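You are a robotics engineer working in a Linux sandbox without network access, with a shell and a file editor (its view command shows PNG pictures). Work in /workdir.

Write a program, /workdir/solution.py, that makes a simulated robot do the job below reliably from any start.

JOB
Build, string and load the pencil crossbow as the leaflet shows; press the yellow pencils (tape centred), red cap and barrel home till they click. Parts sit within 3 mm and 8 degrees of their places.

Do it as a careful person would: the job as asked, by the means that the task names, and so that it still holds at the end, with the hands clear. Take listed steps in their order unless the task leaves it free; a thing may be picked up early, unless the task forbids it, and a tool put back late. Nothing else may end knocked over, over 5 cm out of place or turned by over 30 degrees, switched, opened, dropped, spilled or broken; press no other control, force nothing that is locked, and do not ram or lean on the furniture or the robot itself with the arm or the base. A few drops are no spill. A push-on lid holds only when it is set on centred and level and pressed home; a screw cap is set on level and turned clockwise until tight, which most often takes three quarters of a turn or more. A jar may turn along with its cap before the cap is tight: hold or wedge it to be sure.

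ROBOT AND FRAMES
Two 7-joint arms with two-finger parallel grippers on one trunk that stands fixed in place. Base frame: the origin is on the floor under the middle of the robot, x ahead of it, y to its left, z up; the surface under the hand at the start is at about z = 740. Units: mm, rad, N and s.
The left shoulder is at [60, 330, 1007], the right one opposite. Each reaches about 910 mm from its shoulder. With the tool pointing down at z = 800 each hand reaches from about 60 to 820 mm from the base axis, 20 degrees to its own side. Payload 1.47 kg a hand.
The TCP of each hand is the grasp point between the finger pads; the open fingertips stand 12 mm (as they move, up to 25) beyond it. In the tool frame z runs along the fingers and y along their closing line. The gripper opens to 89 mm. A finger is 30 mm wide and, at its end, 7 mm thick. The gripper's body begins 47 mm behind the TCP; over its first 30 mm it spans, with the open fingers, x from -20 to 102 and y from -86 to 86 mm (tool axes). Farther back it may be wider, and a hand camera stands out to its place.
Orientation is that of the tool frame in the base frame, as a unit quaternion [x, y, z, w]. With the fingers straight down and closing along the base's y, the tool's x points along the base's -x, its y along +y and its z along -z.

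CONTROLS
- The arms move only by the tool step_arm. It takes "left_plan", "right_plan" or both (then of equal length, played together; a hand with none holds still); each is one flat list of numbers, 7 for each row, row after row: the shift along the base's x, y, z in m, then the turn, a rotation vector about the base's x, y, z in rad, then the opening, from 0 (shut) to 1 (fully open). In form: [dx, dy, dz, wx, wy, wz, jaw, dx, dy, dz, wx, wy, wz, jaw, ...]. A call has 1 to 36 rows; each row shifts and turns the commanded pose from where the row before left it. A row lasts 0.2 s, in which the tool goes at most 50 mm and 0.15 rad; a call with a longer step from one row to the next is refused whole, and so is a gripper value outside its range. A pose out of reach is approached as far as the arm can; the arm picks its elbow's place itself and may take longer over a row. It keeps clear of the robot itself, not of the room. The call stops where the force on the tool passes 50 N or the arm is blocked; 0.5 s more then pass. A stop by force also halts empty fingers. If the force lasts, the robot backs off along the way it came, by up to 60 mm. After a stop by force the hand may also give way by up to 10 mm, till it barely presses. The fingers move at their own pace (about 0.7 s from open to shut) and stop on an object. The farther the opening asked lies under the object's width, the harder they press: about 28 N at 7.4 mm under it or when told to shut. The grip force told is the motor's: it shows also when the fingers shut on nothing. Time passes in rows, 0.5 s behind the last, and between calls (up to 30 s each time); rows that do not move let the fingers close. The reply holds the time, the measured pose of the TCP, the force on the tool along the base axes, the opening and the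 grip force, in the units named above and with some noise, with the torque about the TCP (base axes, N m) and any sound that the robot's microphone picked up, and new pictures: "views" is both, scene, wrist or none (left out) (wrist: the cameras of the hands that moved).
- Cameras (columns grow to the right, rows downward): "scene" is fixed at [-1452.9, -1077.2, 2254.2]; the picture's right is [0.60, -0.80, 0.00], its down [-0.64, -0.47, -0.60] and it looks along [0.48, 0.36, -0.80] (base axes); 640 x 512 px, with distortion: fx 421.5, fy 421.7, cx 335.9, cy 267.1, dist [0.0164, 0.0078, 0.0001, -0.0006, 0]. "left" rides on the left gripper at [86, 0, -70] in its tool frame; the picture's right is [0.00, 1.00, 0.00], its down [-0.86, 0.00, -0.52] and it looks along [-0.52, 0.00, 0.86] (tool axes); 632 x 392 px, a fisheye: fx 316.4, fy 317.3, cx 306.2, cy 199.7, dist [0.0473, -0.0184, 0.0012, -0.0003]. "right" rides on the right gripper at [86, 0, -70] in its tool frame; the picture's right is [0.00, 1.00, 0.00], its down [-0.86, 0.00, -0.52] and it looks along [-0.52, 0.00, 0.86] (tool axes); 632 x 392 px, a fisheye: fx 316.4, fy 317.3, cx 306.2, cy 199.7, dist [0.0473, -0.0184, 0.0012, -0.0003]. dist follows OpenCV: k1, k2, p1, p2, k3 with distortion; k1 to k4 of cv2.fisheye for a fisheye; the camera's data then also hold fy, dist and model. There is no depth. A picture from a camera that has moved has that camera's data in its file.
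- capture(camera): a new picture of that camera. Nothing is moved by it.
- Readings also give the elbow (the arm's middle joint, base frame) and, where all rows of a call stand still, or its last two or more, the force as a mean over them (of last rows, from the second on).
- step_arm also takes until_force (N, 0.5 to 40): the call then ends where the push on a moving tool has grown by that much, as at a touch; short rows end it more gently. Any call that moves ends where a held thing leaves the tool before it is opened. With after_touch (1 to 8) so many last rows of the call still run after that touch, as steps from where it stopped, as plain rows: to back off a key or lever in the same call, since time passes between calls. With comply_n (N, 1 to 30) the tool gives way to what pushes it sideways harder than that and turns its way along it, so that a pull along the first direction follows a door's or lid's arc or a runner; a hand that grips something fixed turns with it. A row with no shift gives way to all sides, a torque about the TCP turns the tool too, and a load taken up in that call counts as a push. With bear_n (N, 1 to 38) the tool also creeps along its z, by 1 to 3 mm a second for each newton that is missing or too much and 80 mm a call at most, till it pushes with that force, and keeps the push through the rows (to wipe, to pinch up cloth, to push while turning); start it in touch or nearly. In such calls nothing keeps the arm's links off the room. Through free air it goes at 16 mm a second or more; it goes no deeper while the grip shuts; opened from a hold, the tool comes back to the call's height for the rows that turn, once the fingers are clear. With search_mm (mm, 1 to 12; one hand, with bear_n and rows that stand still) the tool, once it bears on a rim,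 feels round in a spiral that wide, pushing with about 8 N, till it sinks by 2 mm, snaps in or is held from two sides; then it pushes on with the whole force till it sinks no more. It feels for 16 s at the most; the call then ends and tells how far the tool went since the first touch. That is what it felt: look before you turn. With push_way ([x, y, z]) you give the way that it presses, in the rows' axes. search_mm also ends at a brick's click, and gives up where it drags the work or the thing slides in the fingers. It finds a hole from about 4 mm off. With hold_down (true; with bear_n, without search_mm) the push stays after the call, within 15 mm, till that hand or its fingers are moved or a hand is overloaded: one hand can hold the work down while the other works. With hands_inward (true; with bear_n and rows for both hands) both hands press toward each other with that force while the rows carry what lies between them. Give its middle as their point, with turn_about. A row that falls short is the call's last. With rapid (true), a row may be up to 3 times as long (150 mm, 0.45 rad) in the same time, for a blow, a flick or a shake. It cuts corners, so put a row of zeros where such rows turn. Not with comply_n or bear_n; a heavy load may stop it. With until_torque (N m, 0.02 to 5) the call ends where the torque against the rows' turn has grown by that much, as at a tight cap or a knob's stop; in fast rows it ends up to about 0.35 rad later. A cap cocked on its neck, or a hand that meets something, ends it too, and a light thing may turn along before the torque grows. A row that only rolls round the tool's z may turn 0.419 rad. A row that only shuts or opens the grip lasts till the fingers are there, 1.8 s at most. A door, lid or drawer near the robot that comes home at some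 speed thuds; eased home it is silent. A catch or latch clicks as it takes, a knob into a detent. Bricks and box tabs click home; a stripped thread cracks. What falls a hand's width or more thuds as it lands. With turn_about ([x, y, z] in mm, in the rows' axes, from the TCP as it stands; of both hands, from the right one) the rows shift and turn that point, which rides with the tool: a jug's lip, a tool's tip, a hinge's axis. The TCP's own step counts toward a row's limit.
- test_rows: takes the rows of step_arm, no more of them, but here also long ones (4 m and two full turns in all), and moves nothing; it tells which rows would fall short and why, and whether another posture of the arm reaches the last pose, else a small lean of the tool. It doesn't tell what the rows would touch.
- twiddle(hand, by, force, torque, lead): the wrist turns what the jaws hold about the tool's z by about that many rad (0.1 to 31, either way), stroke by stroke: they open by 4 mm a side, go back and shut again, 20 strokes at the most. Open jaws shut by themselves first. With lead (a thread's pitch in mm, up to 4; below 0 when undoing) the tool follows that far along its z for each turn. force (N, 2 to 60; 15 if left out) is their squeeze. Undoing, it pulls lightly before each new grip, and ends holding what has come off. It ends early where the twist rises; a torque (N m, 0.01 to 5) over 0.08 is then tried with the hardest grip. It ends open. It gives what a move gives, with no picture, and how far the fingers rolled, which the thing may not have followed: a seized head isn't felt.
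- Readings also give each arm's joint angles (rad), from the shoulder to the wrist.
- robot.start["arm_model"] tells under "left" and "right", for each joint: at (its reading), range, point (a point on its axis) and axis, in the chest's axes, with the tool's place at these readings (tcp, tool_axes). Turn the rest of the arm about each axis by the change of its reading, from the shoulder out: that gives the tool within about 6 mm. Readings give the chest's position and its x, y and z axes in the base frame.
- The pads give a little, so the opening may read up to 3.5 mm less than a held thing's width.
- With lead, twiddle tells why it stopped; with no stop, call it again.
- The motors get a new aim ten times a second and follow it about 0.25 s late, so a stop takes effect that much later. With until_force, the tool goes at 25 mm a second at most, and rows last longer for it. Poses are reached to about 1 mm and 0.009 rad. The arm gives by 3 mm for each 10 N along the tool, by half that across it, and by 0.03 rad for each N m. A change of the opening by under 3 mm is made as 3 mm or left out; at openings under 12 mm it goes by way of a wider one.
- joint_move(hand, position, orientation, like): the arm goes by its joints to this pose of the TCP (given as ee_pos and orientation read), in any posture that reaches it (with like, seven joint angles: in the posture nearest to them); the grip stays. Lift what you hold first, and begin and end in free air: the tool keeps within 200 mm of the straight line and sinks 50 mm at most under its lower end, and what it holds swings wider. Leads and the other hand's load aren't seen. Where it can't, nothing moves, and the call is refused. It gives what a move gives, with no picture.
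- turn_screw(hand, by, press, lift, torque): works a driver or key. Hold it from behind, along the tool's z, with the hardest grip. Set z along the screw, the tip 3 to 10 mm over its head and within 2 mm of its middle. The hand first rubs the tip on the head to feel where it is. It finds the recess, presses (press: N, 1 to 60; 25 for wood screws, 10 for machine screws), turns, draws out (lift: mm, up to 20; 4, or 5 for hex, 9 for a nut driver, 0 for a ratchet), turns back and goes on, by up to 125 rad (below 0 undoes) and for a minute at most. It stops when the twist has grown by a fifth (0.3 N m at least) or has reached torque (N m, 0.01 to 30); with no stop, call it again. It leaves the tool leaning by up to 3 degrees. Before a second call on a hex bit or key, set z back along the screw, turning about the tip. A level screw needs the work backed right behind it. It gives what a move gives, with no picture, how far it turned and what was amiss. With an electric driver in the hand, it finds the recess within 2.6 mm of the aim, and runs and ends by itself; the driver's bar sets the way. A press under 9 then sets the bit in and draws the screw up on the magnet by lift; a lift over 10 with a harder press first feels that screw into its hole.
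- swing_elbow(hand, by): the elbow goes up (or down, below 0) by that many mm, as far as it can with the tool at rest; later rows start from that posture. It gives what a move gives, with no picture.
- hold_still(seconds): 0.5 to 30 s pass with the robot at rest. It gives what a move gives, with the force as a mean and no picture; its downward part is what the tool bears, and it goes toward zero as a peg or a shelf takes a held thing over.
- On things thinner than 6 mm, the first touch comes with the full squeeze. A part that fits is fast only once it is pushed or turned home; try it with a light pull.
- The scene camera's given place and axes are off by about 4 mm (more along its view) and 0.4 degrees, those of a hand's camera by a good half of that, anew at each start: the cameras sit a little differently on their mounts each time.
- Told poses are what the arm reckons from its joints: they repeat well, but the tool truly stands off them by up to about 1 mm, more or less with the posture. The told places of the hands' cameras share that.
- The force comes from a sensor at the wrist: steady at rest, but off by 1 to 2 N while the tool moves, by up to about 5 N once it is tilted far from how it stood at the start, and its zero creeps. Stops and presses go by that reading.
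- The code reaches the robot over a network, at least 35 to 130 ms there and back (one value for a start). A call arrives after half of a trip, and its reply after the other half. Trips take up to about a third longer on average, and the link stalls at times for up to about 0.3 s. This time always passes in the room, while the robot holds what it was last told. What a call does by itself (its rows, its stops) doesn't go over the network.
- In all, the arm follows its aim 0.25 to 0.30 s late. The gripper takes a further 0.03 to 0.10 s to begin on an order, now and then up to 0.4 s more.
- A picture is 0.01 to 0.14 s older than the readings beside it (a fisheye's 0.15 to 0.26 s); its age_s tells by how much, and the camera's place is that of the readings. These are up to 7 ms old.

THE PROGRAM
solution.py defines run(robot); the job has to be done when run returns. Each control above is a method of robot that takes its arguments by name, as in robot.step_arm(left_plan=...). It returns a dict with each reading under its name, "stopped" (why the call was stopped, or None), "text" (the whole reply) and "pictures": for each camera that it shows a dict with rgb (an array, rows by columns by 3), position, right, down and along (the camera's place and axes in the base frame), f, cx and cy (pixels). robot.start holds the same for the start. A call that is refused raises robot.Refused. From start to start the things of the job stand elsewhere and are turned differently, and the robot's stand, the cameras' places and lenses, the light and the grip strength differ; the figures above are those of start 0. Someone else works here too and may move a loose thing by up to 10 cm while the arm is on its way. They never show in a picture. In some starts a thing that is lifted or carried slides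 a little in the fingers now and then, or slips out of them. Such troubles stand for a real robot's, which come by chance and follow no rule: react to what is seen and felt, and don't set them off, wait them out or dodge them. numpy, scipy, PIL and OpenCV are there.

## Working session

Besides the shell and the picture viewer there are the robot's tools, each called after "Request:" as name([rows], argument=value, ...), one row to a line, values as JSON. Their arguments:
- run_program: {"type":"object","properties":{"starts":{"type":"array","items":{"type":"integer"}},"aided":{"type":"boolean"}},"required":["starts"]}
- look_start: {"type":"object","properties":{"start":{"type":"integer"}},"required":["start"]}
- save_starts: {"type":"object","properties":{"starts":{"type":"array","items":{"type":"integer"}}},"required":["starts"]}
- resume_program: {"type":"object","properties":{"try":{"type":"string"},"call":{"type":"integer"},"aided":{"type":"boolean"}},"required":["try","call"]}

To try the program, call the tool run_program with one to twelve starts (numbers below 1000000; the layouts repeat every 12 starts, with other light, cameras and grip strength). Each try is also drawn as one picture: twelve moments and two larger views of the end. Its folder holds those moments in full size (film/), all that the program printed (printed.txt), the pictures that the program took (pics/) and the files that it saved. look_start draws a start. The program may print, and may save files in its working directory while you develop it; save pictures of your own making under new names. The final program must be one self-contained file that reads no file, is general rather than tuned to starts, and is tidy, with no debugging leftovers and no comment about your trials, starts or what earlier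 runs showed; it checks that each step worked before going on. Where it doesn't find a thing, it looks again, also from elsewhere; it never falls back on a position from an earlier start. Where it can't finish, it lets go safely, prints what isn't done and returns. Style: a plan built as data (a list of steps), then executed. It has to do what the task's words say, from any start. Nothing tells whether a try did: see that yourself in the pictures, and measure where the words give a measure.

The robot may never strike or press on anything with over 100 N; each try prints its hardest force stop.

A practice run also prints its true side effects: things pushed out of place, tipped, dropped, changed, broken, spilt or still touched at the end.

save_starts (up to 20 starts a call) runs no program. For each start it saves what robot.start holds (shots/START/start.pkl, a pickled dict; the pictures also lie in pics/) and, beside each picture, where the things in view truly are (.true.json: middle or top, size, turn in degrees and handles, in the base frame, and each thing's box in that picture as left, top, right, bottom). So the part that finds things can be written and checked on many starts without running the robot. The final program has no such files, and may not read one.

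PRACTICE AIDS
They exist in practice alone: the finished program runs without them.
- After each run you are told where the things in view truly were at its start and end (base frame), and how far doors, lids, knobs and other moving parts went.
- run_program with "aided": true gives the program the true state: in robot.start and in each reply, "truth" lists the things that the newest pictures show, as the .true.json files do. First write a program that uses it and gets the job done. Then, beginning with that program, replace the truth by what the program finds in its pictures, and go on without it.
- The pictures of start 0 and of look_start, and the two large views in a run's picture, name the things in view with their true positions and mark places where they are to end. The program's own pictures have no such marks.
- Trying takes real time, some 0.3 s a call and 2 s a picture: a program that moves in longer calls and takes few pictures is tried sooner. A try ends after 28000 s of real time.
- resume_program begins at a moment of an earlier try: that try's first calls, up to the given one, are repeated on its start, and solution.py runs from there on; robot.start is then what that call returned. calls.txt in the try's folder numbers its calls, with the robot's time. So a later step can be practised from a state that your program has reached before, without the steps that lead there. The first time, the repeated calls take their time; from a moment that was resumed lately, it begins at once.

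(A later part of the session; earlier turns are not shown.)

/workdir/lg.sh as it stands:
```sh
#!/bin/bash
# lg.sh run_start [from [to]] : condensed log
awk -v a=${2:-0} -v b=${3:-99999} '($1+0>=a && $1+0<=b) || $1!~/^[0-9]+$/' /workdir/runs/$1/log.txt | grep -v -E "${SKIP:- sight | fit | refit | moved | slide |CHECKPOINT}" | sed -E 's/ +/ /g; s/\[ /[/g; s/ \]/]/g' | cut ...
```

```bash
cd /workdir && ls runs/031_start144 | grep -v "^k_\|^cp_"; cat runs/031_start144/printed.txt | head; for s in 144 145 146 147 148 149 150 151 152 153 154 155; do echo "== $s"; grep -E "verify (right band|left band|right tip|left tip|peg|dart|barrel|cap)" runs/031_start$s/log.txt | sed -E 's/ +/ /g; s/\[ /[/g' | awk '{k=($3=="right"||$3=="left")?$3" "$4:$3; last[k]=$0} END{for(k in last) print last[k]}' | sed -E 's/\] \[.*ERR/] ERR/' | cut -c1-120 | sort -k3; done
```

```text
calls.txt
film
film.png
log.txt
pics
printed.txt
solution.py
The crossbow is built, strung and loaded.
calls 1185 cpu 265
== 144
 828 verify barrel [-0.27 -0.95 0.22 -0. -0.2 -0.13] ERR [-0.73 0.22 0.81] true yaw -94.0 tilt 9
 428 verify cap [0.28 -0.37 -0.04 -0.04 -0.09 -0.17] ERR [-0.21 0.06 0.19] true yaw -94.0 tilt 0
1160 verify dart [0.71 -0.33 -1.3 0. 0.09 -0.23] ERR [0.48 -0.54 0.33] true yaw -94.0 tilt 6
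1071 verify left band [-1.13 0.01 -0.19 -0.04 0.8 -0.02] ERR [-0.91 -0.2 0.42] true yaw -94.0 tilt 0
1065 verify left tip [0.12 0.45 0.26 0.07 2.48 0.06] ERR [0.02 -0.26 0.09] true yaw 86.0 tilt 3
1181 verify peg [0.07 -0.04 -0.33 -0.23 1.17 -0.77] ERR [-0.12 -0.1 0. ] true yaw -95.0 tilt 0
 933 verify right band [-0.28 0.07 0.16 -0.29 -0.92 0.35] ERR [-0.5 0.41 0.75] true yaw 86.0 tilt 0
1170 verify right tip [-0.07 0.43 0.39 -0.12 2.38 -0.04] ERR [0.2 -0.14 0.19] true yaw -94.0 tilt 3
== 145
 895 verify barrel [0.05 0.05 0.01 -0. -0. 0.33] ERR [0.02 0.15 0.59] true yaw -93.0 tilt 18
 500 verify cap [0.21 -0.18 -0.07 0.03 0.01 0.06] ERR [0.4 -0.44 0.12] true yaw -91.0 tilt 0
1207 verify dart [0.46 0.35 -1.05 -0. 0.24 0.21] ERR [0.63 -0.01 0.65] true yaw -92.0 tilt 15
1121 verify left band [-1.69 0.05 -0.17 -0.32 1.37 0.63] ERR [0.14 0.7 0.44] true yaw -92.0 tilt 0
1115 verify left tip [0.06 0.36 0.25 -0.02 2.31 -0.24] ERR [-0.52 -0. 0.08] true yaw 87.0 tilt 3
1223 verify peg [0.4 0.24 0.11 -0.27 0.95 0.56] ERR [-0.41 0.91 0.44] true yaw -92.0 tilt 0
 999 verify right band [0.4 -0.06 -0.02 -0.17 1.09 -0.01] ERR [0.44 0.34 0.57] true yaw -93.0 tilt 0
1217 verify right tip [0.03 0.08 0.51 -0.47 2.35 0.1 ] ERR [-0.71 -0.02 0.31] true yaw -93.0 tilt 3
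== 146
 874 verify barrel [-0.48 -0.09 0.23 0. 0.05 0.72] ERR [-0.69 -0.5 0.83] true yaw -92.0 tilt 15
 449 verify cap [-0.19 0.4 -0.04 -0.06 -0.22 0. ] ERR [-0.15 0.08 0.24] true yaw -93.0 tilt 0
1407 verify dart [0.9 0.89 -1.49 0. -0.3 0.04] ERR [0.16 -0.7 -0.05] true yaw -93.0 tilt 18
1315 verify left band [-0.97 -0.17 -0.24 -0.03 1.38 -0.29] ERR [-0.1 -0.13 0.36] true yaw -93.0 tilt 0
1309 verify left tip [-0.04 0.05 0.17 -0.1 2.32 0.06] ERR [-0.07 0.08 -0. ] true yaw 87.0 tilt 3
1419 verify peg [-1.23 -0.22 -0.2 -0.06 0.88 0.11] ERR [-0.35 0.27 0.06] true yaw -93.0 tilt 0
 972 verify right band [0.07 0.09 -0.05 -0.11 0.83 0.68] ERR [-0.51 -0.37 0.55] true yaw -92.0 tilt 0
1413 verify right tip [-0.09 -0.02 0.32 -0.4 2.6 0.02] ERR [-0.38 0.27 0.14] true yaw -93.0 tilt 3
== 147
 858 verify barrel [-0.31 0.01 0.21 0. -0.01 0.18] ERR [-0.26 -0.04 0.79] true yaw -76.0 tilt 54
 424 verify cap [-0.13 0.09 0.01 0.01 -0.25 0.26] ERR [-0.57 0.33 0.28] true yaw -75.0 tilt 0
1184 verify dart [1.08 0.77 -1.03 -0. 0.32 0.43] ERR [-0.34 0.16 0.73] true yaw -75.0 tilt 14
1097 verify left band [0.16 0.27 -0.05 0.16 1.05 -0.02] ERR [-0.58 0.06 0.54] true yaw 104.0 tilt 0
1091 verify left tip [0.06 -0.22 0.25 -0.05 2.59 -0. ] ERR [-0.4 -0.17 0.06] true yaw 104.0 tilt 3
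1205 verify peg [0.4 0.2 -0.31 -0.44 0.62 1.01] ERR [-0.35 0.52 -0.07] true yaw -75.0 tilt 0
 961 verify right band [0.76 -0.23 0.15 0.04 -1.1 0.35] ERR [-0.77 0.22 0.73] true yaw -76.0 tilt 0
1194 verify right tip [-0.08 0.23 0.45 -0.05 2.68 -0.02] ERR [0.01 -0.16 0.25] true yaw -76.0 tilt 3
== 148
 860 verify barrel [-0.1 0.09 0.05 0. -0.49 0.18] ERR [-0.39 0.01 0.64] true yaw -95.0 tilt 54
 423 verify cap [0.12 0.16 -0.05 0.13 -0.05 -0.02] ERR [0.56 0.16 0.16] true yaw -95.0 tilt 0
1180 verify dart [0.22 0.39 -1.22 0. 0.42 -0.03] ERR [0.49 0.03 0.6 ] true yaw -95.0 tilt 15
1093 verify left band [-0.94 0.09 0.03 -0.04 0.68 0.23] ERR [0.3 0.62 0.63] true yaw -94.0 tilt 0
1087 verify left tip [0.19 0.3 0.33 0.06 2.42 -0.01] ERR [0.45 0.24 0.15] true yaw 85.0 tilt 3
1201 verify peg [0.06 0.17 -0.51 -0.22 0.91 0.29] ERR [0.32 0.42 -0.24] true yaw -95.0 tilt 0
 962 verify right band [0.75 -0.32 0.16 -0.04 -0.74 -0.27] ERR [0.16 0.64 0.74] true yaw 85.0 tilt 0
1190 verify right tip [-0.04 0.1 0.37 -0.44 2.31 0.04] ERR [0.54 -0. 0.16] true yaw -95.0 tilt 3
== 149
 879 verify barrel [-0.17 0.24 -0.01 0. -0.19 0.82] ERR [-1.08 0.58 0.56] true yaw -88.0 tilt 17
 453 verify cap [-0.2 0.34 -0.1 0.17 -0.17 -0.06] ERR [-0.88 -0.29 0.14] true yaw -89.0 tilt 0
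1208 verify dart [1.41 1.06 -1.47 0. 0.4 0.51] ERR [-0.09 -0.2 0.32] true yaw -89.0 tilt 14
1112 verify left band [-0.1 0.25 -0.26 0.22 0.89 -0.36] ERR [-0.54 0.38 0.33] true yaw 91.0 tilt 0
1106 verify left tip [-0.03 0.11 0.07 0.16 2.14 -1.27] ERR [-0.41 0.05 -0.12] true yaw 90.0 tilt 3
1221 verify peg [0.53 -0.16 -0.4 -0.68 1.17 0.07] ERR [-0.94 0.35 -0.08] true yaw -89.0 tilt 0
 984 verify right band [1.3 0.14 0.11 -0.03 -0.81 -0.07] ERR [-0.73 -0.01 0.69] true yaw -89.0 tilt 0
1215 verify right tip [-0.04 0.14 0.37 -0.15 2.66 -0.09] ERR [-0.93 0.23 0.16] true yaw -89.0 tilt 3
== 150
1103 verify barrel [-0.28 -0.28 0.23 0. -0.18 0.28] ERR [0.04 -0.81 0.82] true yaw -93.0 tilt 12
 707 verify cap [-0.15 0.28 -0. -0.03 -0.06 -0.05] ERR [0.78 -0.43 0.21] true yaw -91.0 tilt 0
1416 verify dart [1.55 0.07 -1.2 -0. 0.04 0.08] ERR [0.55 -0.23 0.42] true yaw -92.0 tilt 9
1329 verify left band [-1.69 0.12 -0.16 -0.1 0.75 1.02] ERR [-0.28 -0.44 0.45] true yaw -91.0 tilt 0
1323 verify left tip [0.02 -0.15 0.27 0.04 2.35 0.02] ERR [0.05 -0.47 0.09] true yaw 87.0 tilt 3
1432 verify peg [0.38 0.44 -0.32 -0.36 0.89 -0.18] ERR [-0.63 -0.13 -0.05] true yaw -93.0 tilt 0
1205 verify right band [0.97 0.07 -0.1 0.07 0.77 -0.24] ERR [0.45 -0.3 0.49] true yaw 87.0 tilt 0
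1426 verify right tip [0.03 0.03 0.42 -0.34 2.31 0.03] ERR [-0.01 -0.95 0.22] true yaw -93.0 tilt 3
== 151
1356 verify barrel [-0.07 -0.72 -0.08 -0. 0.18 -0.09] ERR [-0.65 -0.56 0.5 ] true yaw -88.0 tilt 10
 422 verify cap [-0.06 -0.43 0. 0.38 0.02 -0.01] ERR [-0.62 -0.52 0.19] true yaw -86.0 tilt 0
1677 verify dart [0.61 0.23 -1.36 0. 0.73 0.27] ERR [-0.15 -0.05 0.62] true yaw -87.0 tilt 6
1587 verify left band [-0.65 0.29 -0.14 -0.11 0.49 -0.51] ERR [-0.23 -0.24 0.47] true yaw -88.0 tilt 0
1581 verify left tip [0.11 0.17 0.27 0.14 2.05 -0.03] ERR [0.32 -0.29 0.1 ] true yaw 92.0 tilt 3
1698 verify peg [-0.12 -0.21 -0.27 -0.37 1.07 0.4 ] ERR [-0.52 -0.41 0.07] true yaw -87.0 tilt 0
1461 verify right band [0.46 -0.02 0.26 -0.12 -0.49 0.61] ERR [-0.5 -0.23 0.86] true yaw -87.0 tilt 180
1687 verify right tip [-0.01 -0.02 0.31 -0.54 2.6 0.02] ERR [-0.15 0.17 0.12] true yaw -88.0 tilt 3
== 152
1284 verify barrel [-0.19 -0.4 -0.09 -0. 0.13 -0.24] ERR [0.95 -0.23 0.49] true yaw -99.0 tilt 13
 828 verify cap [-0.02 0.19 -0.07 0.24 -0.06 0.03] ERR [0.09 -0.21 0.14] true yaw -97.0 tilt 0
1654 verify dart [1.37 0.11 -1.63 -0. 0.25 -0.06] ERR [0.46 0.14 0.08] true yaw -98.0 tilt 9
1548 verify left band [-0.11 -0.01 -0.1 -0.22 0.69 1.02] ERR [0.26 0.07 0.51] true yaw -97.0 tilt 0
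1542 verify left tip [0.06 0.23 0.24 -0.07 1.88 0.05] ERR [-0.07 0.09 0.08] true yaw 81.0 tilt 3
1666 verify peg [0.42 0.51 -0.2 -0.24 0.86 0.09] ERR [-0.62 -0.23 0.1 ] true yaw -99.0 tilt 0
1388 verify right band [1.63 -0.16 -0.07 0.1 0.47 0.36] ERR [-0.28 -0.03 0.51] true yaw -98.0 tilt 0
1660 verify right tip [-0.12 0.04 0.36 0.05 2.4 0.2 ] ERR [0.03 0.2 0.16] true yaw -99.0 tilt 3
== 153
 861 verify barrel [-0.35 -0.66 -0.09 -0. -0.31 -0.35] ERR [-0.37 -0.53 0.49] true yaw -85.0 tilt 89
 463 verify cap [0.06 0.19 -0.08 0.1 -0.1 0.11] ERR [-0.63 -0.48 0.15] true yaw -82.0 tilt 0
1180 verify dart [1.82 -0.04 -1.09 -0. 0.22 -0.4 ] ERR [-0.41 -0.2 0.61] true yaw -84.0 tilt 14
1092 verify left band [-0.37 0.02 -0.22 -0.15 1.27 1.04] ERR [-0.27 0.1 0.39] true yaw -83.0 tilt 0
1086 verify left tip [0.02 0.21 0.15 -0.17 2.22 0.32] ERR [-0.54 0.18 -0.02] true yaw 96.0 tilt 3
1201 verify peg [0.39 0.23 -0.19 -0.24 1.16 0.25] ERR [-0.01 0.38 0.15] true yaw -84.0 tilt 0
 965 verify right band [1.79 -0.26 0.18 -0.17 -1.17 -0.26] ERR [-0.35 -0.6 0.77] true yaw -84.0 tilt 0
1190 verify right tip [-0.03 0.03 0.55 -0.37 2.67 0.12] ERR [-0.3 -0.13 0.35] true yaw -84.0 tilt 3
== 154
 901 verify barrel [-0.08 0.39 0.09 -0. -0.02 0.06] ERR [-0.67 -0.9 0.68] true yaw -88.0 tilt 51
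 457 verify cap [0.26 -0.05 -0.01 0.19 -0.15 0.08] ERR [-0.27 -0.38 0.23] true yaw -88.0 tilt 0
1388 verify dart [1.06 0.75 -1.02 -0. 0.99 0.62] ERR [-0.61 -0.42 1.11] true yaw -87.0 tilt 12
1301 verify left band [-0.1 -0.05 -0.19 0.1 0.98 -0.38] ERR [-0.46 -0.09 0.4 ] true yaw 92.0 tilt 0
1295 verify left tip [-0.17 0.35 0.22 0.16 2.25 0.14] ERR [0.01 0.89 0.03] true yaw 92.0 tilt 3
1409 verify peg [0.31 -1.03 -0.43 -0.16 0.79 0.5 ] ERR [-0.26 0.4 -0.19] true yaw -88.0 tilt 0
1007 verify right band [1.56 -0. -0.03 0.05 0.42 -0.44] ERR [-0.39 -0.55 0.56] true yaw -89.0 tilt 0
1398 verify right tip [-0.03 0.26 0.4 -0.35 2.55 0.14] ERR [-0.83 0.08 0.21] true yaw -88.0 tilt 3
== 155
 911 verify barrel [-0.09 -0.01 0.19 0. -0.01 0.37] ERR [-0.13 -1.13 0.8 ] true yaw -90.0 tilt 11
 474 verify cap [0.08 -0.15 0.01 0.09 -0.12 0.04] ERR [0.13 -0.8 0.25] true yaw -90.0 tilt 0
1704 verify dart [0.62 0.69 -1.25 0. 0.24 -0.22] ERR [-0.03 -1.25 0.49] true yaw -91.0 tilt 8
1612 verify left band [-0.18 0.22 -0.26 0.43 0.44 -0.39] ERR [-0.37 -0.52 0.34] true yaw -91.0 tilt 0
1606 verify left tip [-0.01 0.15 0.2 0.17 2.05 0.06] ERR [-0.56 -0.95 0.02] true yaw 89.0 tilt 3
1716 verify peg [0.21 0.04 -0.65 -0.67 0.68 0.38] ERR [-0.19 -1.22 -0.46] true yaw -90.0 tilt 0
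1012 verify right band [0.21 0.18 0.02 0.09 0.56 0.28] ERR [0.19 -1.13 0.62] true yaw 90.0 tilt 0
1710 verify right tip [-0.06 0.27 0.29 -0.38 2.47 -0.04] ERR [-0.83 -1. 0.1 ] true yaw -91.0 tilt 3
```

```bash
cd /workdir && S="refit|moved| slide | sight | fit "; SKIP="$S" ./lg.sh 031_start145 370 470; echo; SKIP="$S" ./lg.sh 031_start150 350 700
```

```text
 375 studied cap [373.95 -364.73 748.42] tilt 0.0 yaw -177.7 0.78 ERR [-0.05 0.27 0.42] true yaw -178.0 tilt 0
 375 choose cap 4148 1126 21 3 right cost 1.35 w 34.2 open 45.2 drop 0.0 tip [0. 0. 0.6] lean 0>0 yaw -178>-91 seatcost 0.0
 379 last look [0.28 -0.03 -0. -0.01 0.01 0.03] 0.82 0.78
 386 picked [1. -0.04 -0.62 0.34 0.12 0.09] opening 34.4 width 34.2 force [0.3 -0.4 0.5]
 392 in hand [1.03 -0.04 0. 0.01 -0.08 -0.01] 0.74 slid [0.79 -0.05 0.23 0.01 -0.61 -0.] 0.75 ERR [-0.22 -0.74 -1.05] true yaw -91.0 tilt 1
 399 lowered [-0.07 -0.06 3.63 -0.33 -0.25 -0.43] touch
 399 FAILURE the cap does not go down into its seat lay
 399 STEP lay cap 1 458.6
 409 lowered [-0.16 0.71 -0.53 0.08 -0.08 -0.] touch
 421 studied cap [455.84 -260.59 757.51] tilt 0.0 yaw -91.2 0.81 ERR [-0.16 0.41 0.51] true yaw -91.0 tilt 0
 429 verify first green pencil [-0.04 -0.43 -0.09 -0. 0.15 0.25] [0.78, 0.79] [1.88, 1.9] ERR [-0.83 -0.04 -0.28] true yaw -91.0 tilt 0
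 435 verify second green pencil [0.51 -0.14 0.2 -0. 0.07 0.27] [0.83, 0.83] [1.91, 1.91] ERR [-1.11 -0.35 0.01] true yaw -91.0 tilt 0
 435 choose cap 4148 1506 58 6 right cost 1.28 w 34.2 open 45.2 drop 0.0 tip [0. 0. 0.6] lean 0>0 yaw -91>-91 seatcost 0.0
 440 last look [0.31 -0.19 0. -0.02 0.16 -0.02] 0.82 0.81
 447 picked [-0.32 -0.04 0.28 -0.32 0.17 0.07] opening 34.4 width 34.2 force [0.3 -0.5 0.3]
 453 in hand [1.17 -0.12 -0.02 0.02 -0.12 -0.1] 0.77 slid [1.75 -0.17 -0.56 0.02 -0.69 -0.06] 0.8 ERR [0.28 -0.77 -0.04] true yaw -91.0 tilt 0
 460 lowered [0.2 0.2 0.79 0.09 -0.05 -0.01] touch
 469 verify cap [0.02 -0.05 1.31 0.3 -0.22 -0.05] [0.79, 0.79] [2.08, 2.08] ERR [-0.02 -0.11 0.58] true yaw -91.0 tilt 0

 359 studied cap [676.79 -305.5 749.41] tilt 0.0 yaw -109.9 0.75 ERR [-0.21 -0.5 1.41] true yaw -110.0 tilt 0
 359 choose cap 4148 866 21 7 right cost 1.04 w 34.2 open 45.2 drop 0.0 tip [0. 0. 0.6] lean 0>0 yaw 70>89 seatcost 0.0
 365 last look [0.39 0.23 0. 0.01 -0.01 0.19] 0.73 0.75
 372 picked [0.44 0.16 -0.3 0.1 -0.35 0.42] opening 34.3 width 34.2 force [0.4 0.7 0.2]
 378 in hand [0.6 0.06 0. -0. 0.02 0.02] 0.6 slid [-0.07 0.07 -0.39 -0.01 -1.32 0.] 0.65 ERR [-0.27 -0.83 0.72] true yaw -91.0 tilt 0
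 385 lowered [0.43 -0.01 5.31 0.07 0.26 0.03] touch
 385 FAILURE the cap does not go down into its seat lay
 385 STEP lay cap 1 490.9
 395 lowered [-0.52 0.44 1.27 -0. 0.16 0.] touch
 407 studied cap [371.98 -159.83 757.31] tilt 0.0 yaw -90.8 0.78 ERR [-0.02 0.17 0.31] true yaw -91.0 tilt 0
 415 verify first green pencil [-0.33 0.23 -0.09 -0. 0.09 -0.] [0.78, 0.78] [1.84, 1.84] ERR [-0.26 -0.83 -0.28] true yaw -91.0 tilt 0
 421 verify second green pencil [0.31 0.46 -0.01 -0. 0.04 0.03] [0.78, 0.78] [1.84, 1.83] ERR [-0.3 -0.8 -0.21] true yaw -91.0 tilt 0
 421 choose cap 4148 1823 86 13 right cost 1.23 w 34.2 open 45.2 drop 0.0 tip [0. 0. 2.1] lean 0>0 yaw -91>-91 seatcost 0.0
 426 last look [1.02 -0.35 -0. -0.03 -0.04 0.01] 0.74 0.78
 431 picked [0.02 0.28 0. 0.16 -0.16 -0.03] opening 34.3 width 34.2 force [0.2 0.5 -0.1]
 437 in hand [0.18 -0.05 -0.05 0. 0.12 -0.02] 0.78 slid [0.27 -0.06 -0.15 0. 0.18 -0.02] 0.78 ERR [0.18 -0.7 -0.52] true yaw -91.0 tilt 0
 444 lowered [-0.2 0.52 0.67 0.08 -0.12 -0.03] None
 453 verify cap [-0.57 0.38 1.34 0.26 -0.29 0.05] [0.8, 0.8] [2.04, 2.04] ERR [-0.48 -0.18 0.63] true yaw -91.0 tilt 0
 459 verify first green pencil [-0.78 0.1 0.21 0. -0.16 -0.29] [0.84, 0.83] [1.89, 1.89] ERR [-0.03 -0.41 0.01] true yaw -91.0 tilt 0
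 465 verify second green pencil [-4.69 0.33 0.35 0. -0.14 -0.32] [0.85, 0.84] [1.9, 1.9] ERR [-0.3 3.59 0.15] true yaw -91.0 tilt 0
 465 STEP lay cap 2 595.8
 478 studied cap [481.32 28.86 811.54] tilt 0.0 yaw -91.1 0.78 ERR [-0.68 -0.14 0.54] true yaw -91.0 tilt 0
 484 verify first green pencil [-0.54 -0.05 -0.3 -0. 0.21 -0.37] [0.75, 0.75] [1.71, 1.71] ERR [-0.14 -0.3 -0.5] true yaw -91.0 tilt 0
 484 choose cap 4148 1944 74 10 left cost 1.22 w 34.2 open 45.2 drop 0.0 tip [0. 0. 2.1] lean 0>0 yaw 60>89 seatcost 0.0
 484 choose cap 7956 85178 212 131 left cost 0.95 w 72.3 open 83.3 drop 0.0 tip [19.05 0. 5.05] lean 0>0 yaw 179>150 seatcost 0.0
 488 last look [-0.07 0.16 -0. 0.05 -0.04 -0.11] 0.8 0.78
 495 picked [0.75 0.03 0.11 -0. -0.11 -0.38] opening 71.9 width 72.3 force [0.7 -0.4 0.7]
 506 lowered [0.08 0.87 1.55 -0.25 0.05 -0.02] touch
 517 studied green [478.73 111.23 803.82] tilt 0.1 yaw -91.4 0.72 ERR [-0.27 -0.77 -0.18] true yaw -91.0 tilt 0
 523 verify first green pencil [-0.38 0.1 -0.05 -0. 0.05 -0.26] [0.79, 0.79] [1.85, 1.86] ERR [-0.32 -0.25 -0.25] true yaw -91.0 tilt 0
 529 verify second green pencil [0.02 0.39 -0.03 -0. -0.03 -0.32] [0.7, 0.69] [1.74, 1.72] ERR [-0.22 -0.65 -0.23] true yaw -91.0 tilt 0
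 535 verify first green pencil [-0.43 0.11 -0. -0. 0.06 -0.27] [0.77, 0.77] [1.83, 1.84] ERR [-0.15 -0.17 -0.2] true yaw -91.0 tilt 0
 548 studied cap [372.4 -161.54 757.04] tilt 7.9 yaw -120.7 0.82 ERR [-0.6 0.46 0.04] true yaw -121.0 tilt 8
 548 choose cap 4148 1891 61 28 left cost 1.25 w 34.2 open 45.2 drop 0.0 tip [0. 0. 0.6] lean 8>0 yaw 59>89 seatcost 0.0
 557 last look [0.04 0.5 0.01 0.1 -0.16 -0.17] 0.68 0.82
 564 picked [0.43 0.46 -0.35 0.15 -0.28 -0.19] opening 34.3 width 34.2 force [0.4 0.1 0.5]
 570 in hand [1.76 0.09 -0.02 -0.01 0.14 0.04] 0.63 slid [-0.12 0.09 -2.04 0.01 1.03 0.04] 0.66 ERR [0.22 -1.94 2.6] true yaw -91.0 tilt 1
 577 lowered [0.17 0.25 7.02 0.15 -0.34 -0.13] touch
 577 FAILURE the cap does not go down into its seat lay
 577 STEP lay cap 3 742.1
 583 lowered [-0.01 -0.19 2.21 -0.08 0.08 -0.] touch
 627 studied cap [371.37 -159.6 757.09] tilt 4.5 yaw -91.3 0.79 ERR [-0.63 0.4 0.09] true yaw -91.0 tilt 4
 635 verify first green pencil [-0.19 0.06 -0.11 -0. 0.11 -0.34] [0.78, 0.8] [1.86, 1.88] ERR [-0.43 -0.7 -0.31] true yaw -91.0 tilt 0
 641 verify second green pencil [-0.1 0.33 0.06 0. -0.06 -0.3] [0.79, 0.79] [1.88, 1.88] ERR [-0.83 -0.66 -0.14] true yaw -91.0 tilt 0
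 641 choose cap 4148 1765 81 12 right cost 1.28 w 34.2 open 45.2 drop 0.0 tip [0. 0. 0.6] lean 4>0 yaw -91>-91 seatcost 0.0
 646 last look [0.71 0.13 0.06 -0.07 -0.03 -0.] 0.81 0.79
 653 picked [-0.44 0.12 0.29 0.02 -0.02 -0.05] opening 34.3 width 34.2 force [0.2 0.6 0.]
 659 in hand [-1.9 0. -0.14 0.01 0.07 -0.02] 0.49 slid [0.24 -0.06 -2.02 -0. 1.93 0.] 0.76 ERR [0.33 1.7 2.03] true yaw -91.0 tilt 2
 666 lowered [-0.11 -0.15 0.79 0.17 0.15 -0.16] touch
 675 verify cap [-0.7 -0.07 1.33 0.25 -0.19 0.11] [0.81, 0.8] [2.06, 2.06] ERR [0.06 -0.05 0.59] true yaw -91.0 tilt 0
 681 verify first green pencil [-0.7 0.05 0.19 0. -0.23 -0.34] [0.84, 0.84] [1.89, 1.9] ERR [-0.23 -0.57 -0.01] true yaw -91.0 tilt 0
 687 verify second green pencil [0.09 0.25 0.25 0. -0.16 -0.36] [0.84, 0.81] [1.9, 1.79] ERR [-0.54 -1.7 0.05] true yaw -91.0 tilt 0
 687 CHECKPOINT 8 cpu 170 rss 296 02:06
 687 STEP press cap 0 895.5
 698 pressed 27 [-1.01 0.31 0.16 0.12 0.12 0.04] [-1.2 -0.3 2.6] 0
 699 # 921.2 {'heard': 'snap'}
 699 pressed 34 [-0.81 0.3 1.26 0. 0.12 0.04] [-1.3 -0.6 2.8] 1
```

```bash
cd /workdir && S="refit|moved| slide | sight | fit |last look|picked"; SKIP="$S" W=170 ./lg.sh 031_start152 340 830; echo; SKIP="$S" ./lg.sh 031_start155 345 445;  echo; SKIP="$S" ./lg.sh 031_start153 85 165
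```

```text
 350 studied cap [503.39 -179.23 757.67] tilt 0.0 yaw 164.4 0.77 ERR [-0.61 0.77 0.67] true yaw 164.0 tilt 0
 350 choose cap 4148 1613 118 11 right cost 1.85 w 34.2 open 45.2 drop 0.0 tip [0. 0. 2.1] lean 0>0 yaw 164>-97 seatcost 0.0
 367 in hand [0.02 -0.14 -0.04 0.01 -0.07 -0.11] 0.71 slid [2.08 -0.08 -2.04 0.02 -1.26 -0.13] 0.74 ERR [0.08 -0.13 0.14] true yaw -97.0 tilt 0
 374 lowered [0.28 -0.71 1.12 -0.16 -0.08 -0.13] touch
 383 verify cap [0.15 -0.53 1.47 0.21 -0.12 -0.24] [0.77, 0.77] [2.05, 2.05] ERR [0.2 0.24 0.71] true yaw -97.0 tilt 0
 389 verify first green pencil [-0.89 -0.72 0.11 0. -0.09 0.08] [0.81, 0.81] [1.93, 1.93] ERR [-0.08 -0.15 -0.08] true yaw -97.0 tilt 0
 395 verify second green pencil [-4.84 -0.44 0.48 0. -0.16 0.07] [0.82, 0.81] [1.86, 1.88] ERR [0.29 4.82 0.28] true yaw -97.0 tilt 3
 395 STEP lay cap 1 477.9
 404 studied cap [386.18 -27.77 811.65] tilt 0.0 yaw -96.9 0.77 ERR [0.18 0.23 0.65] true yaw -97.0 tilt 0
 410 verify first green pencil [-0.81 -0.72 0.16 0. -0.09 0.11] [0.81, 0.81] [1.92, 1.93] ERR [-0.13 -0.14 -0.04] true yaw -97.0 tilt 0
 410 choose cap 4148 1008 27 4 right cost 1.24 w 34.2 open 45.2 drop 0.0 tip [0. 0. 2.1] lean 0>0 yaw -150>-97 seatcost 0.0
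 410 choose cap 7956 68373 108 63 right cost 0.97 w 72.3 open 83.3 drop 0.0 tip [19.05 0. 5.05] lean 0>0 yaw 173>120 seatcost 0.0
 433 lowered [-0.06 -0.45 0.63 -0.1 -0.06 0.1] touch
 446 studied green [392.06 55.12 804.09] tilt 0.2 yaw 83.4 0.72 ERR [0.06 0.12 0.09] true yaw -97.0 tilt 3
 452 verify first green pencil [-0.53 -0.65 0.21 -0. 0.17 0.06] [0.73, 0.73] [1.83, 1.83] ERR [0.18 -0.21 0.02] true yaw -97.0 tilt 0
 458 verify second green pencil [0.13 -0.36 0.41 -0. 0.13 0.09] [0.68, 0.68] [1.76, 1.76] ERR [-0.02 0.55 0.22] true yaw -97.0 tilt 3
 464 verify first green pencil [-0.44 -0.68 0.14 -0. 0.19 0.09] [0.73, 0.72] [1.84, 1.84] ERR [0.22 0.02 -0.06] true yaw -97.0 tilt 0
 478 studied cap [479.21 -308.52 757.56] tilt 0.0 yaw -149.6 0.76 ERR [0.21 0.48 0.56] true yaw -150.0 tilt 0
 478 choose cap 4148 1012 25 3 right cost 1.23 w 34.2 open 45.2 drop 0.0 tip [0. 0. 0.6] lean 0>0 yaw -150>-97 seatcost 0.0
 495 in hand [0.55 -0.02 -0.01 -0.01 -0.14 0.02] 0.73 slid [0.86 -0.02 -0.3 -0.01 -0.43 0.03] 0.75 ERR [-0.04 0.05 0.64] true yaw -96.0 tilt 0
 502 lowered [-0.41 0.06 1.26 -0.04 0.18 -0.07] touch
 511 verify cap [0.02 0.15 1.33 0.23 -0.15 -0.] [0.77, 0.77] [2.05, 2.05] ERR [0.06 0.37 0.58] true yaw -97.0 tilt 0
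 517 verify first green pencil [-0.81 -0.68 0.21 0. 0.03 0.07] [0.81, 0.81] [1.92, 1.92] ERR [0.39 -0.12 0.02] true yaw -97.0 tilt 0
 523 verify second green pencil [-4.87 -0.4 0.41 0. -0.1 0.07] [0.83, 0.83] [1.89, 1.9] ERR [0.45 4.77 0.22] true yaw -97.0 tilt 3
 523 STEP lay cap 2 619.3
 532 studied cap [386.94 -27.66 811.54] tilt 0.0 yaw -96.7 0.76 ERR [-0.06 0.34 0.54] true yaw -97.0 tilt 0
 538 verify first green pencil [-0.75 -0.72 0.19 0. -0.07 0.07] [0.81, 0.81] [1.95, 1.95] ERR [0.04 -0.15 0.] true yaw -97.0 tilt 0
 538 choose cap 4148 1008 27 4 right cost 1.24 w 34.2 open 45.2 drop 0.0 tip [0. 0. 2.1] lean 0>0 yaw -150>-97 seatcost 0.0
 538 choose cap 7956 68436 109 70 right cost 0.97 w 72.3 open 83.3 drop 0.0 tip [19.05 0. 5.05] lean 0>0 yaw -7>-60 seatcost 0.0
 561 lowered [-0.72 -0.27 0.27 -0.06 0.1 -0.] touch
 574 studied green [391.98 55.24 803.82] tilt 0.1 yaw 83.3 0.75 ERR [-0.02 0.24 -0.18] true yaw -97.0 tilt 0
 580 verify first green pencil [-0.37 0.24 0.16 -0. 0.2 -0.26] [0.72, 0.72] [1.82, 1.82] ERR [0.14 -0.25 -0.03] true yaw -97.0 tilt 0
 586 verify second green pencil [0.26 -0.35 0.1 -0. 0.15 0.06] [0.75, 0.74] [1.84, 1.84] ERR [0.04 0.39 -0.1] true yaw -97.0 tilt 0
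 592 verify first green pencil [-0.35 0.24 0.19 -0. 0.19 -0.23] [0.72, 0.72] [1.83, 1.82] ERR [0.16 -0.14 -0.] true yaw -97.0 tilt 0
 606 studied cap [479.85 -307.4 757.54] tilt 0.0 yaw -149.7 0.76 ERR [-0.15 0.6 0.54] true yaw -150.0 tilt 0
 606 choose cap 4148 1012 25 3 right cost 1.24 w 34.2 open 45.2 drop 0.0 tip [0. 0. 0.6] lean 0>0 yaw -150>-97 seatcost 0.0
 623 in hand [0.35 -0.1 -0.06 0.01 0.01 -0.1] 0.76 slid [1.77 -0.12 -1.44 0.02 -0.71 -0.06] 0.78 ERR [-0.39 0.02 0.27] true yaw -97.0 tilt 0
 630 lowered [-0.38 0.23 1.08 -0.23 -0.1 0.17] touch
 639 verify cap [-0.38 0.29 1.41 0.28 -0.1 0.15] [0.77, 0.77] [2.04, 2.04] ERR [0.09 -0.43 0.63] true yaw -97.0 tilt 0
 645 verify first green pencil [-0.85 0.19 0.26 0. -0.14 -0.2] [0.8, 0.8] [1.89, 1.89] ERR [0.04 -0.22 0.07] true yaw -97.0 tilt 0
 651 verify second green pencil [-4.74 -0.37 0.34 0. -0.14 0.04] [0.84, 0.84] [1.92, 1.95] ERR [0.52 4.72 0.15] true yaw -97.0 tilt 0
 651 STEP lay cap 3 761.8
 694 studied cap [387.12 -27.22 811.55] tilt 0.0 yaw -96.5 0.77 ERR [0.12 -0.22 0.55] true yaw -97.0 tilt 0
 700 verify first green pencil [-0.26 0.2 -0.03 -0. 0.01 -0.13] [0.71, 0.71] [1.7, 1.71] ERR [-0.37 -0.34 -0.22] true yaw -97.0 tilt 0
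 700 choose cap 4148 1008 27 4 right cost 1.24 w 34.2 open 45.2 drop 0.0 tip [0. 0. 2.1] lean 0>0 yaw -150>-97 seatcost 0.0
 700 choose cap 7956 68738 107 58 right cost 0.97 w 72.3 open 83.3 drop 0.0 tip [19.05 0. 5.05] lean 0>0 yaw 174>120 seatcost 0.0
 723 lowered [-0.49 0.08 0.59 0.04 0.16 -0.26] touch
 736 studied green [392.24 54.76 803.9] tilt 0.2 yaw 83.6 0.72 ERR [0.24 -0.24 -0.1] true yaw -96.0 tilt 0
 742 verify first green pencil [0.31 0.28 0.23 -0. 0.25 -0.07] [0.72, 0.71] [1.82, 1.82] ERR [0.11 0.1 0.04] true yaw -97.0 tilt 0
 748 verify second green pencil [0.96 -0.07 0.1 -0. 0.2 0.29] [0.71, 0.73] [1.78, 1.83] ERR [0.29 -0.16 -0.09] true yaw -96.0 tilt 0
 754 verify first green pencil [0.02 0.21 0.11 -0. 0.12 0.02] [0.74, 0.73] [1.82, 1.81] ERR [-0.18 0.41 -0.08] true yaw -97.0 tilt 0
 768 studied cap [464.91 -308.39 757.57] tilt 0.0 yaw -150.2 0.77 ERR [-0.09 0.61 0.57] true yaw -150.0 tilt 0
 768 choose cap 4148 1012 23 3 right cost 1.23 w 34.2 open 45.2 drop 0.0 tip [0. 0. 0.6] lean 0>0 yaw -150>-97 seatcost 0.0
 781 in hand [0.18 0.03 -0.08 -0.02 0.07 0.05] 0.75 slid [0.92 0.03 -0.83 -0.01 -0.23 0.05] 0.76 ERR [0.4 -0.08 -0.19] true yaw -96.0 tilt 1
 788 lowered [-0.31 0.47 1.1 -0.03 -0.1 0.01] touch
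 797 verify cap [-0.52 0.17 1.43 0.24 -0.13 0.33] [0.76, 0.77] [2.03, 2.03] ERR [0.16 -0.03 0.66] true yaw -96.0 tilt 0
 803 verify first green pencil [-0.11 0.23 0.33 0. -0.12 -0.01] [0.81, 0.8] [1.89, 1.89] ERR [-0.13 0.3 0.14] true yaw -97.0 tilt 0
 809 verify second green pencil [0.68 -0.1 0.29 0. -0.05 0.28] [0.81, 0.8] [1.9, 1.9] ERR [0.02 -0.61 0.1] true yaw -96.0 tilt 0
 809 CHECKPOINT 8 cpu 127 rss 300 02:06
 809 STEP press cap 0 950.9
 820 # 969.5 {'heard': 'snap'}
 820 pressed 27 [0.74 -0.64 1.19 -0.02 -0.13 -0.09] [-0.9 -1.5 2.5] 1
 828 verify cap [-0.02 0.19 -0.07 0.24 -0.06 0.03] [0.76, 0.76] [2.17, 2.17] ERR [0.09 -0.21 0.14] true yaw -97.0 tilt 0
 828 CHECKPOINT 9 cpu 127 rss 300 02:06
 828 STEP thread_on right band 0 976.1

 348 studied cap [651.51 -225.42 749.06] tilt 0.0 yaw -166.1 0.7 ERR [-1.49 -0.42 1.06] true yaw -166.0 tilt 0
 348 choose cap 4148 757 191 3 right cost 2.76 w 34.2 open 45.2 drop 0.0 tip [9.78 0. 2.3] lean 7>7 yaw -166>-90 seatcost 0.0
 365 in hand [-0.09 -0.04 -0.12 0. 0.1 0.03] 0.65 slid [0.41 -0.06 -1.03 0. 0.34 0.05] 0.66 ERR [-0.38 -0.14 1.41] true yaw -90.0 tilt 0
 372 lowered [-0.07 -0.21 4.37 0.1 -0.18 0.26] touch
 372 FAILURE the cap does not go down into its seat lay
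 372 STEP lay cap 1 448.6
 382 lowered [-0.31 -0.48 1.8 0.25 0.08 0.15] touch
 394 studied cap [469.04 -253.54 757.85] tilt 0.0 yaw -89.6 0.78 ERR [-0.96 -0.54 0.85] true yaw -90.0 tilt 0
 402 verify first green pencil [-0.03 0.01 -0.52 -0. -0.04 -0.15] [0.71, 0.7] [1.79, 1.78] ERR [-0.29 -1.14 -0.73] true yaw -90.0 tilt 0
 408 verify second green pencil [-0.29 0.33 -0.36 0. 0.1 -0.19] [0.69, 0.69] [1.73, 1.73] ERR [-0.48 -1.54 -0.57] true yaw -90.0 tilt 0
 408 choose cap 4148 1599 42 2 right cost 1.19 w 34.2 open 45.2 drop 0.0 tip [0. 0. 0.6] lean 0>0 yaw -90>-90 seatcost 0.0
 426 in hand [0.32 0. -0.03 -0.03 -0.11 0.08] 0.7 slid [0.6 -0.01 -0.3 -0.03 -0.46 0.08] 0.71 ERR [0.13 -1.02 0.07] true yaw -90.0 tilt 0
 433 lowered [-0.46 0.47 1.12 -0.28 -0.02 -0.08] touch
 442 verify cap [-0.21 0.57 1.25 0.25 -0.37 -0.14] [0.73, 0.73] [1.97, 1.97] ERR [-0.65 -0.59 0.57] true yaw -90.0 tilt 0

 87 studied saddle [645.59 33.84 750.72] tilt 0.0 yaw 79.3 0.7 ERR [-0.41 -0.16 0.72] true yaw 79.0 tilt 0
 87 choose saddle 700 1014 37 25 left cost 1.16 w 28 open 39 drop 0.0 tip [0. 0. 7.25] lean 0>0 yaw 79>98 seatcost 0.0
 106 in hand [-0.3 0.04 -0.17 -0. -0.12 -0.] 0.58 slid [-1.8 0.09 -2.08 -0.01 -0.43 0.] 0.7 ERR [0.33 -0.56 0.65] true yaw 97.0 tilt 0
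 113 lowered [0.23 0.21 3.99 0.07 -0.22 0.16] touch
 113 FAILURE the saddle does not go down into its seat lay
 113 STEP lay saddle 1 154.1
 123 lowered [0.78 0.66 0.42 -0.09 -0.08 -0.] touch
 139 studied saddle [359.76 -198.56 759.36] tilt 0.0 yaw -81.9 0.62 ERR [-0.24 0.44 0.36] true yaw 98.0 tilt 0
 139 choose saddle 700 1400 46 26 right cost 1.16 w 28 open 39 drop 0.0 tip [0. 0. 7.25] lean 0>0 yaw 98>98 seatcost 0.0
 158 in hand [-0.34 0.11 -0.2 -0.02 -0.1 -0.02] 0.66 slid [-1.28 0.11 -1.36 -0.02 -0.36 -0.01] 0.75 ERR [-0.16 0.52 -0.23] true yaw 97.0 tilt 1
 162 lowered [0.24 0.31 0.22 0.08 0.13 -0.02] touch
```

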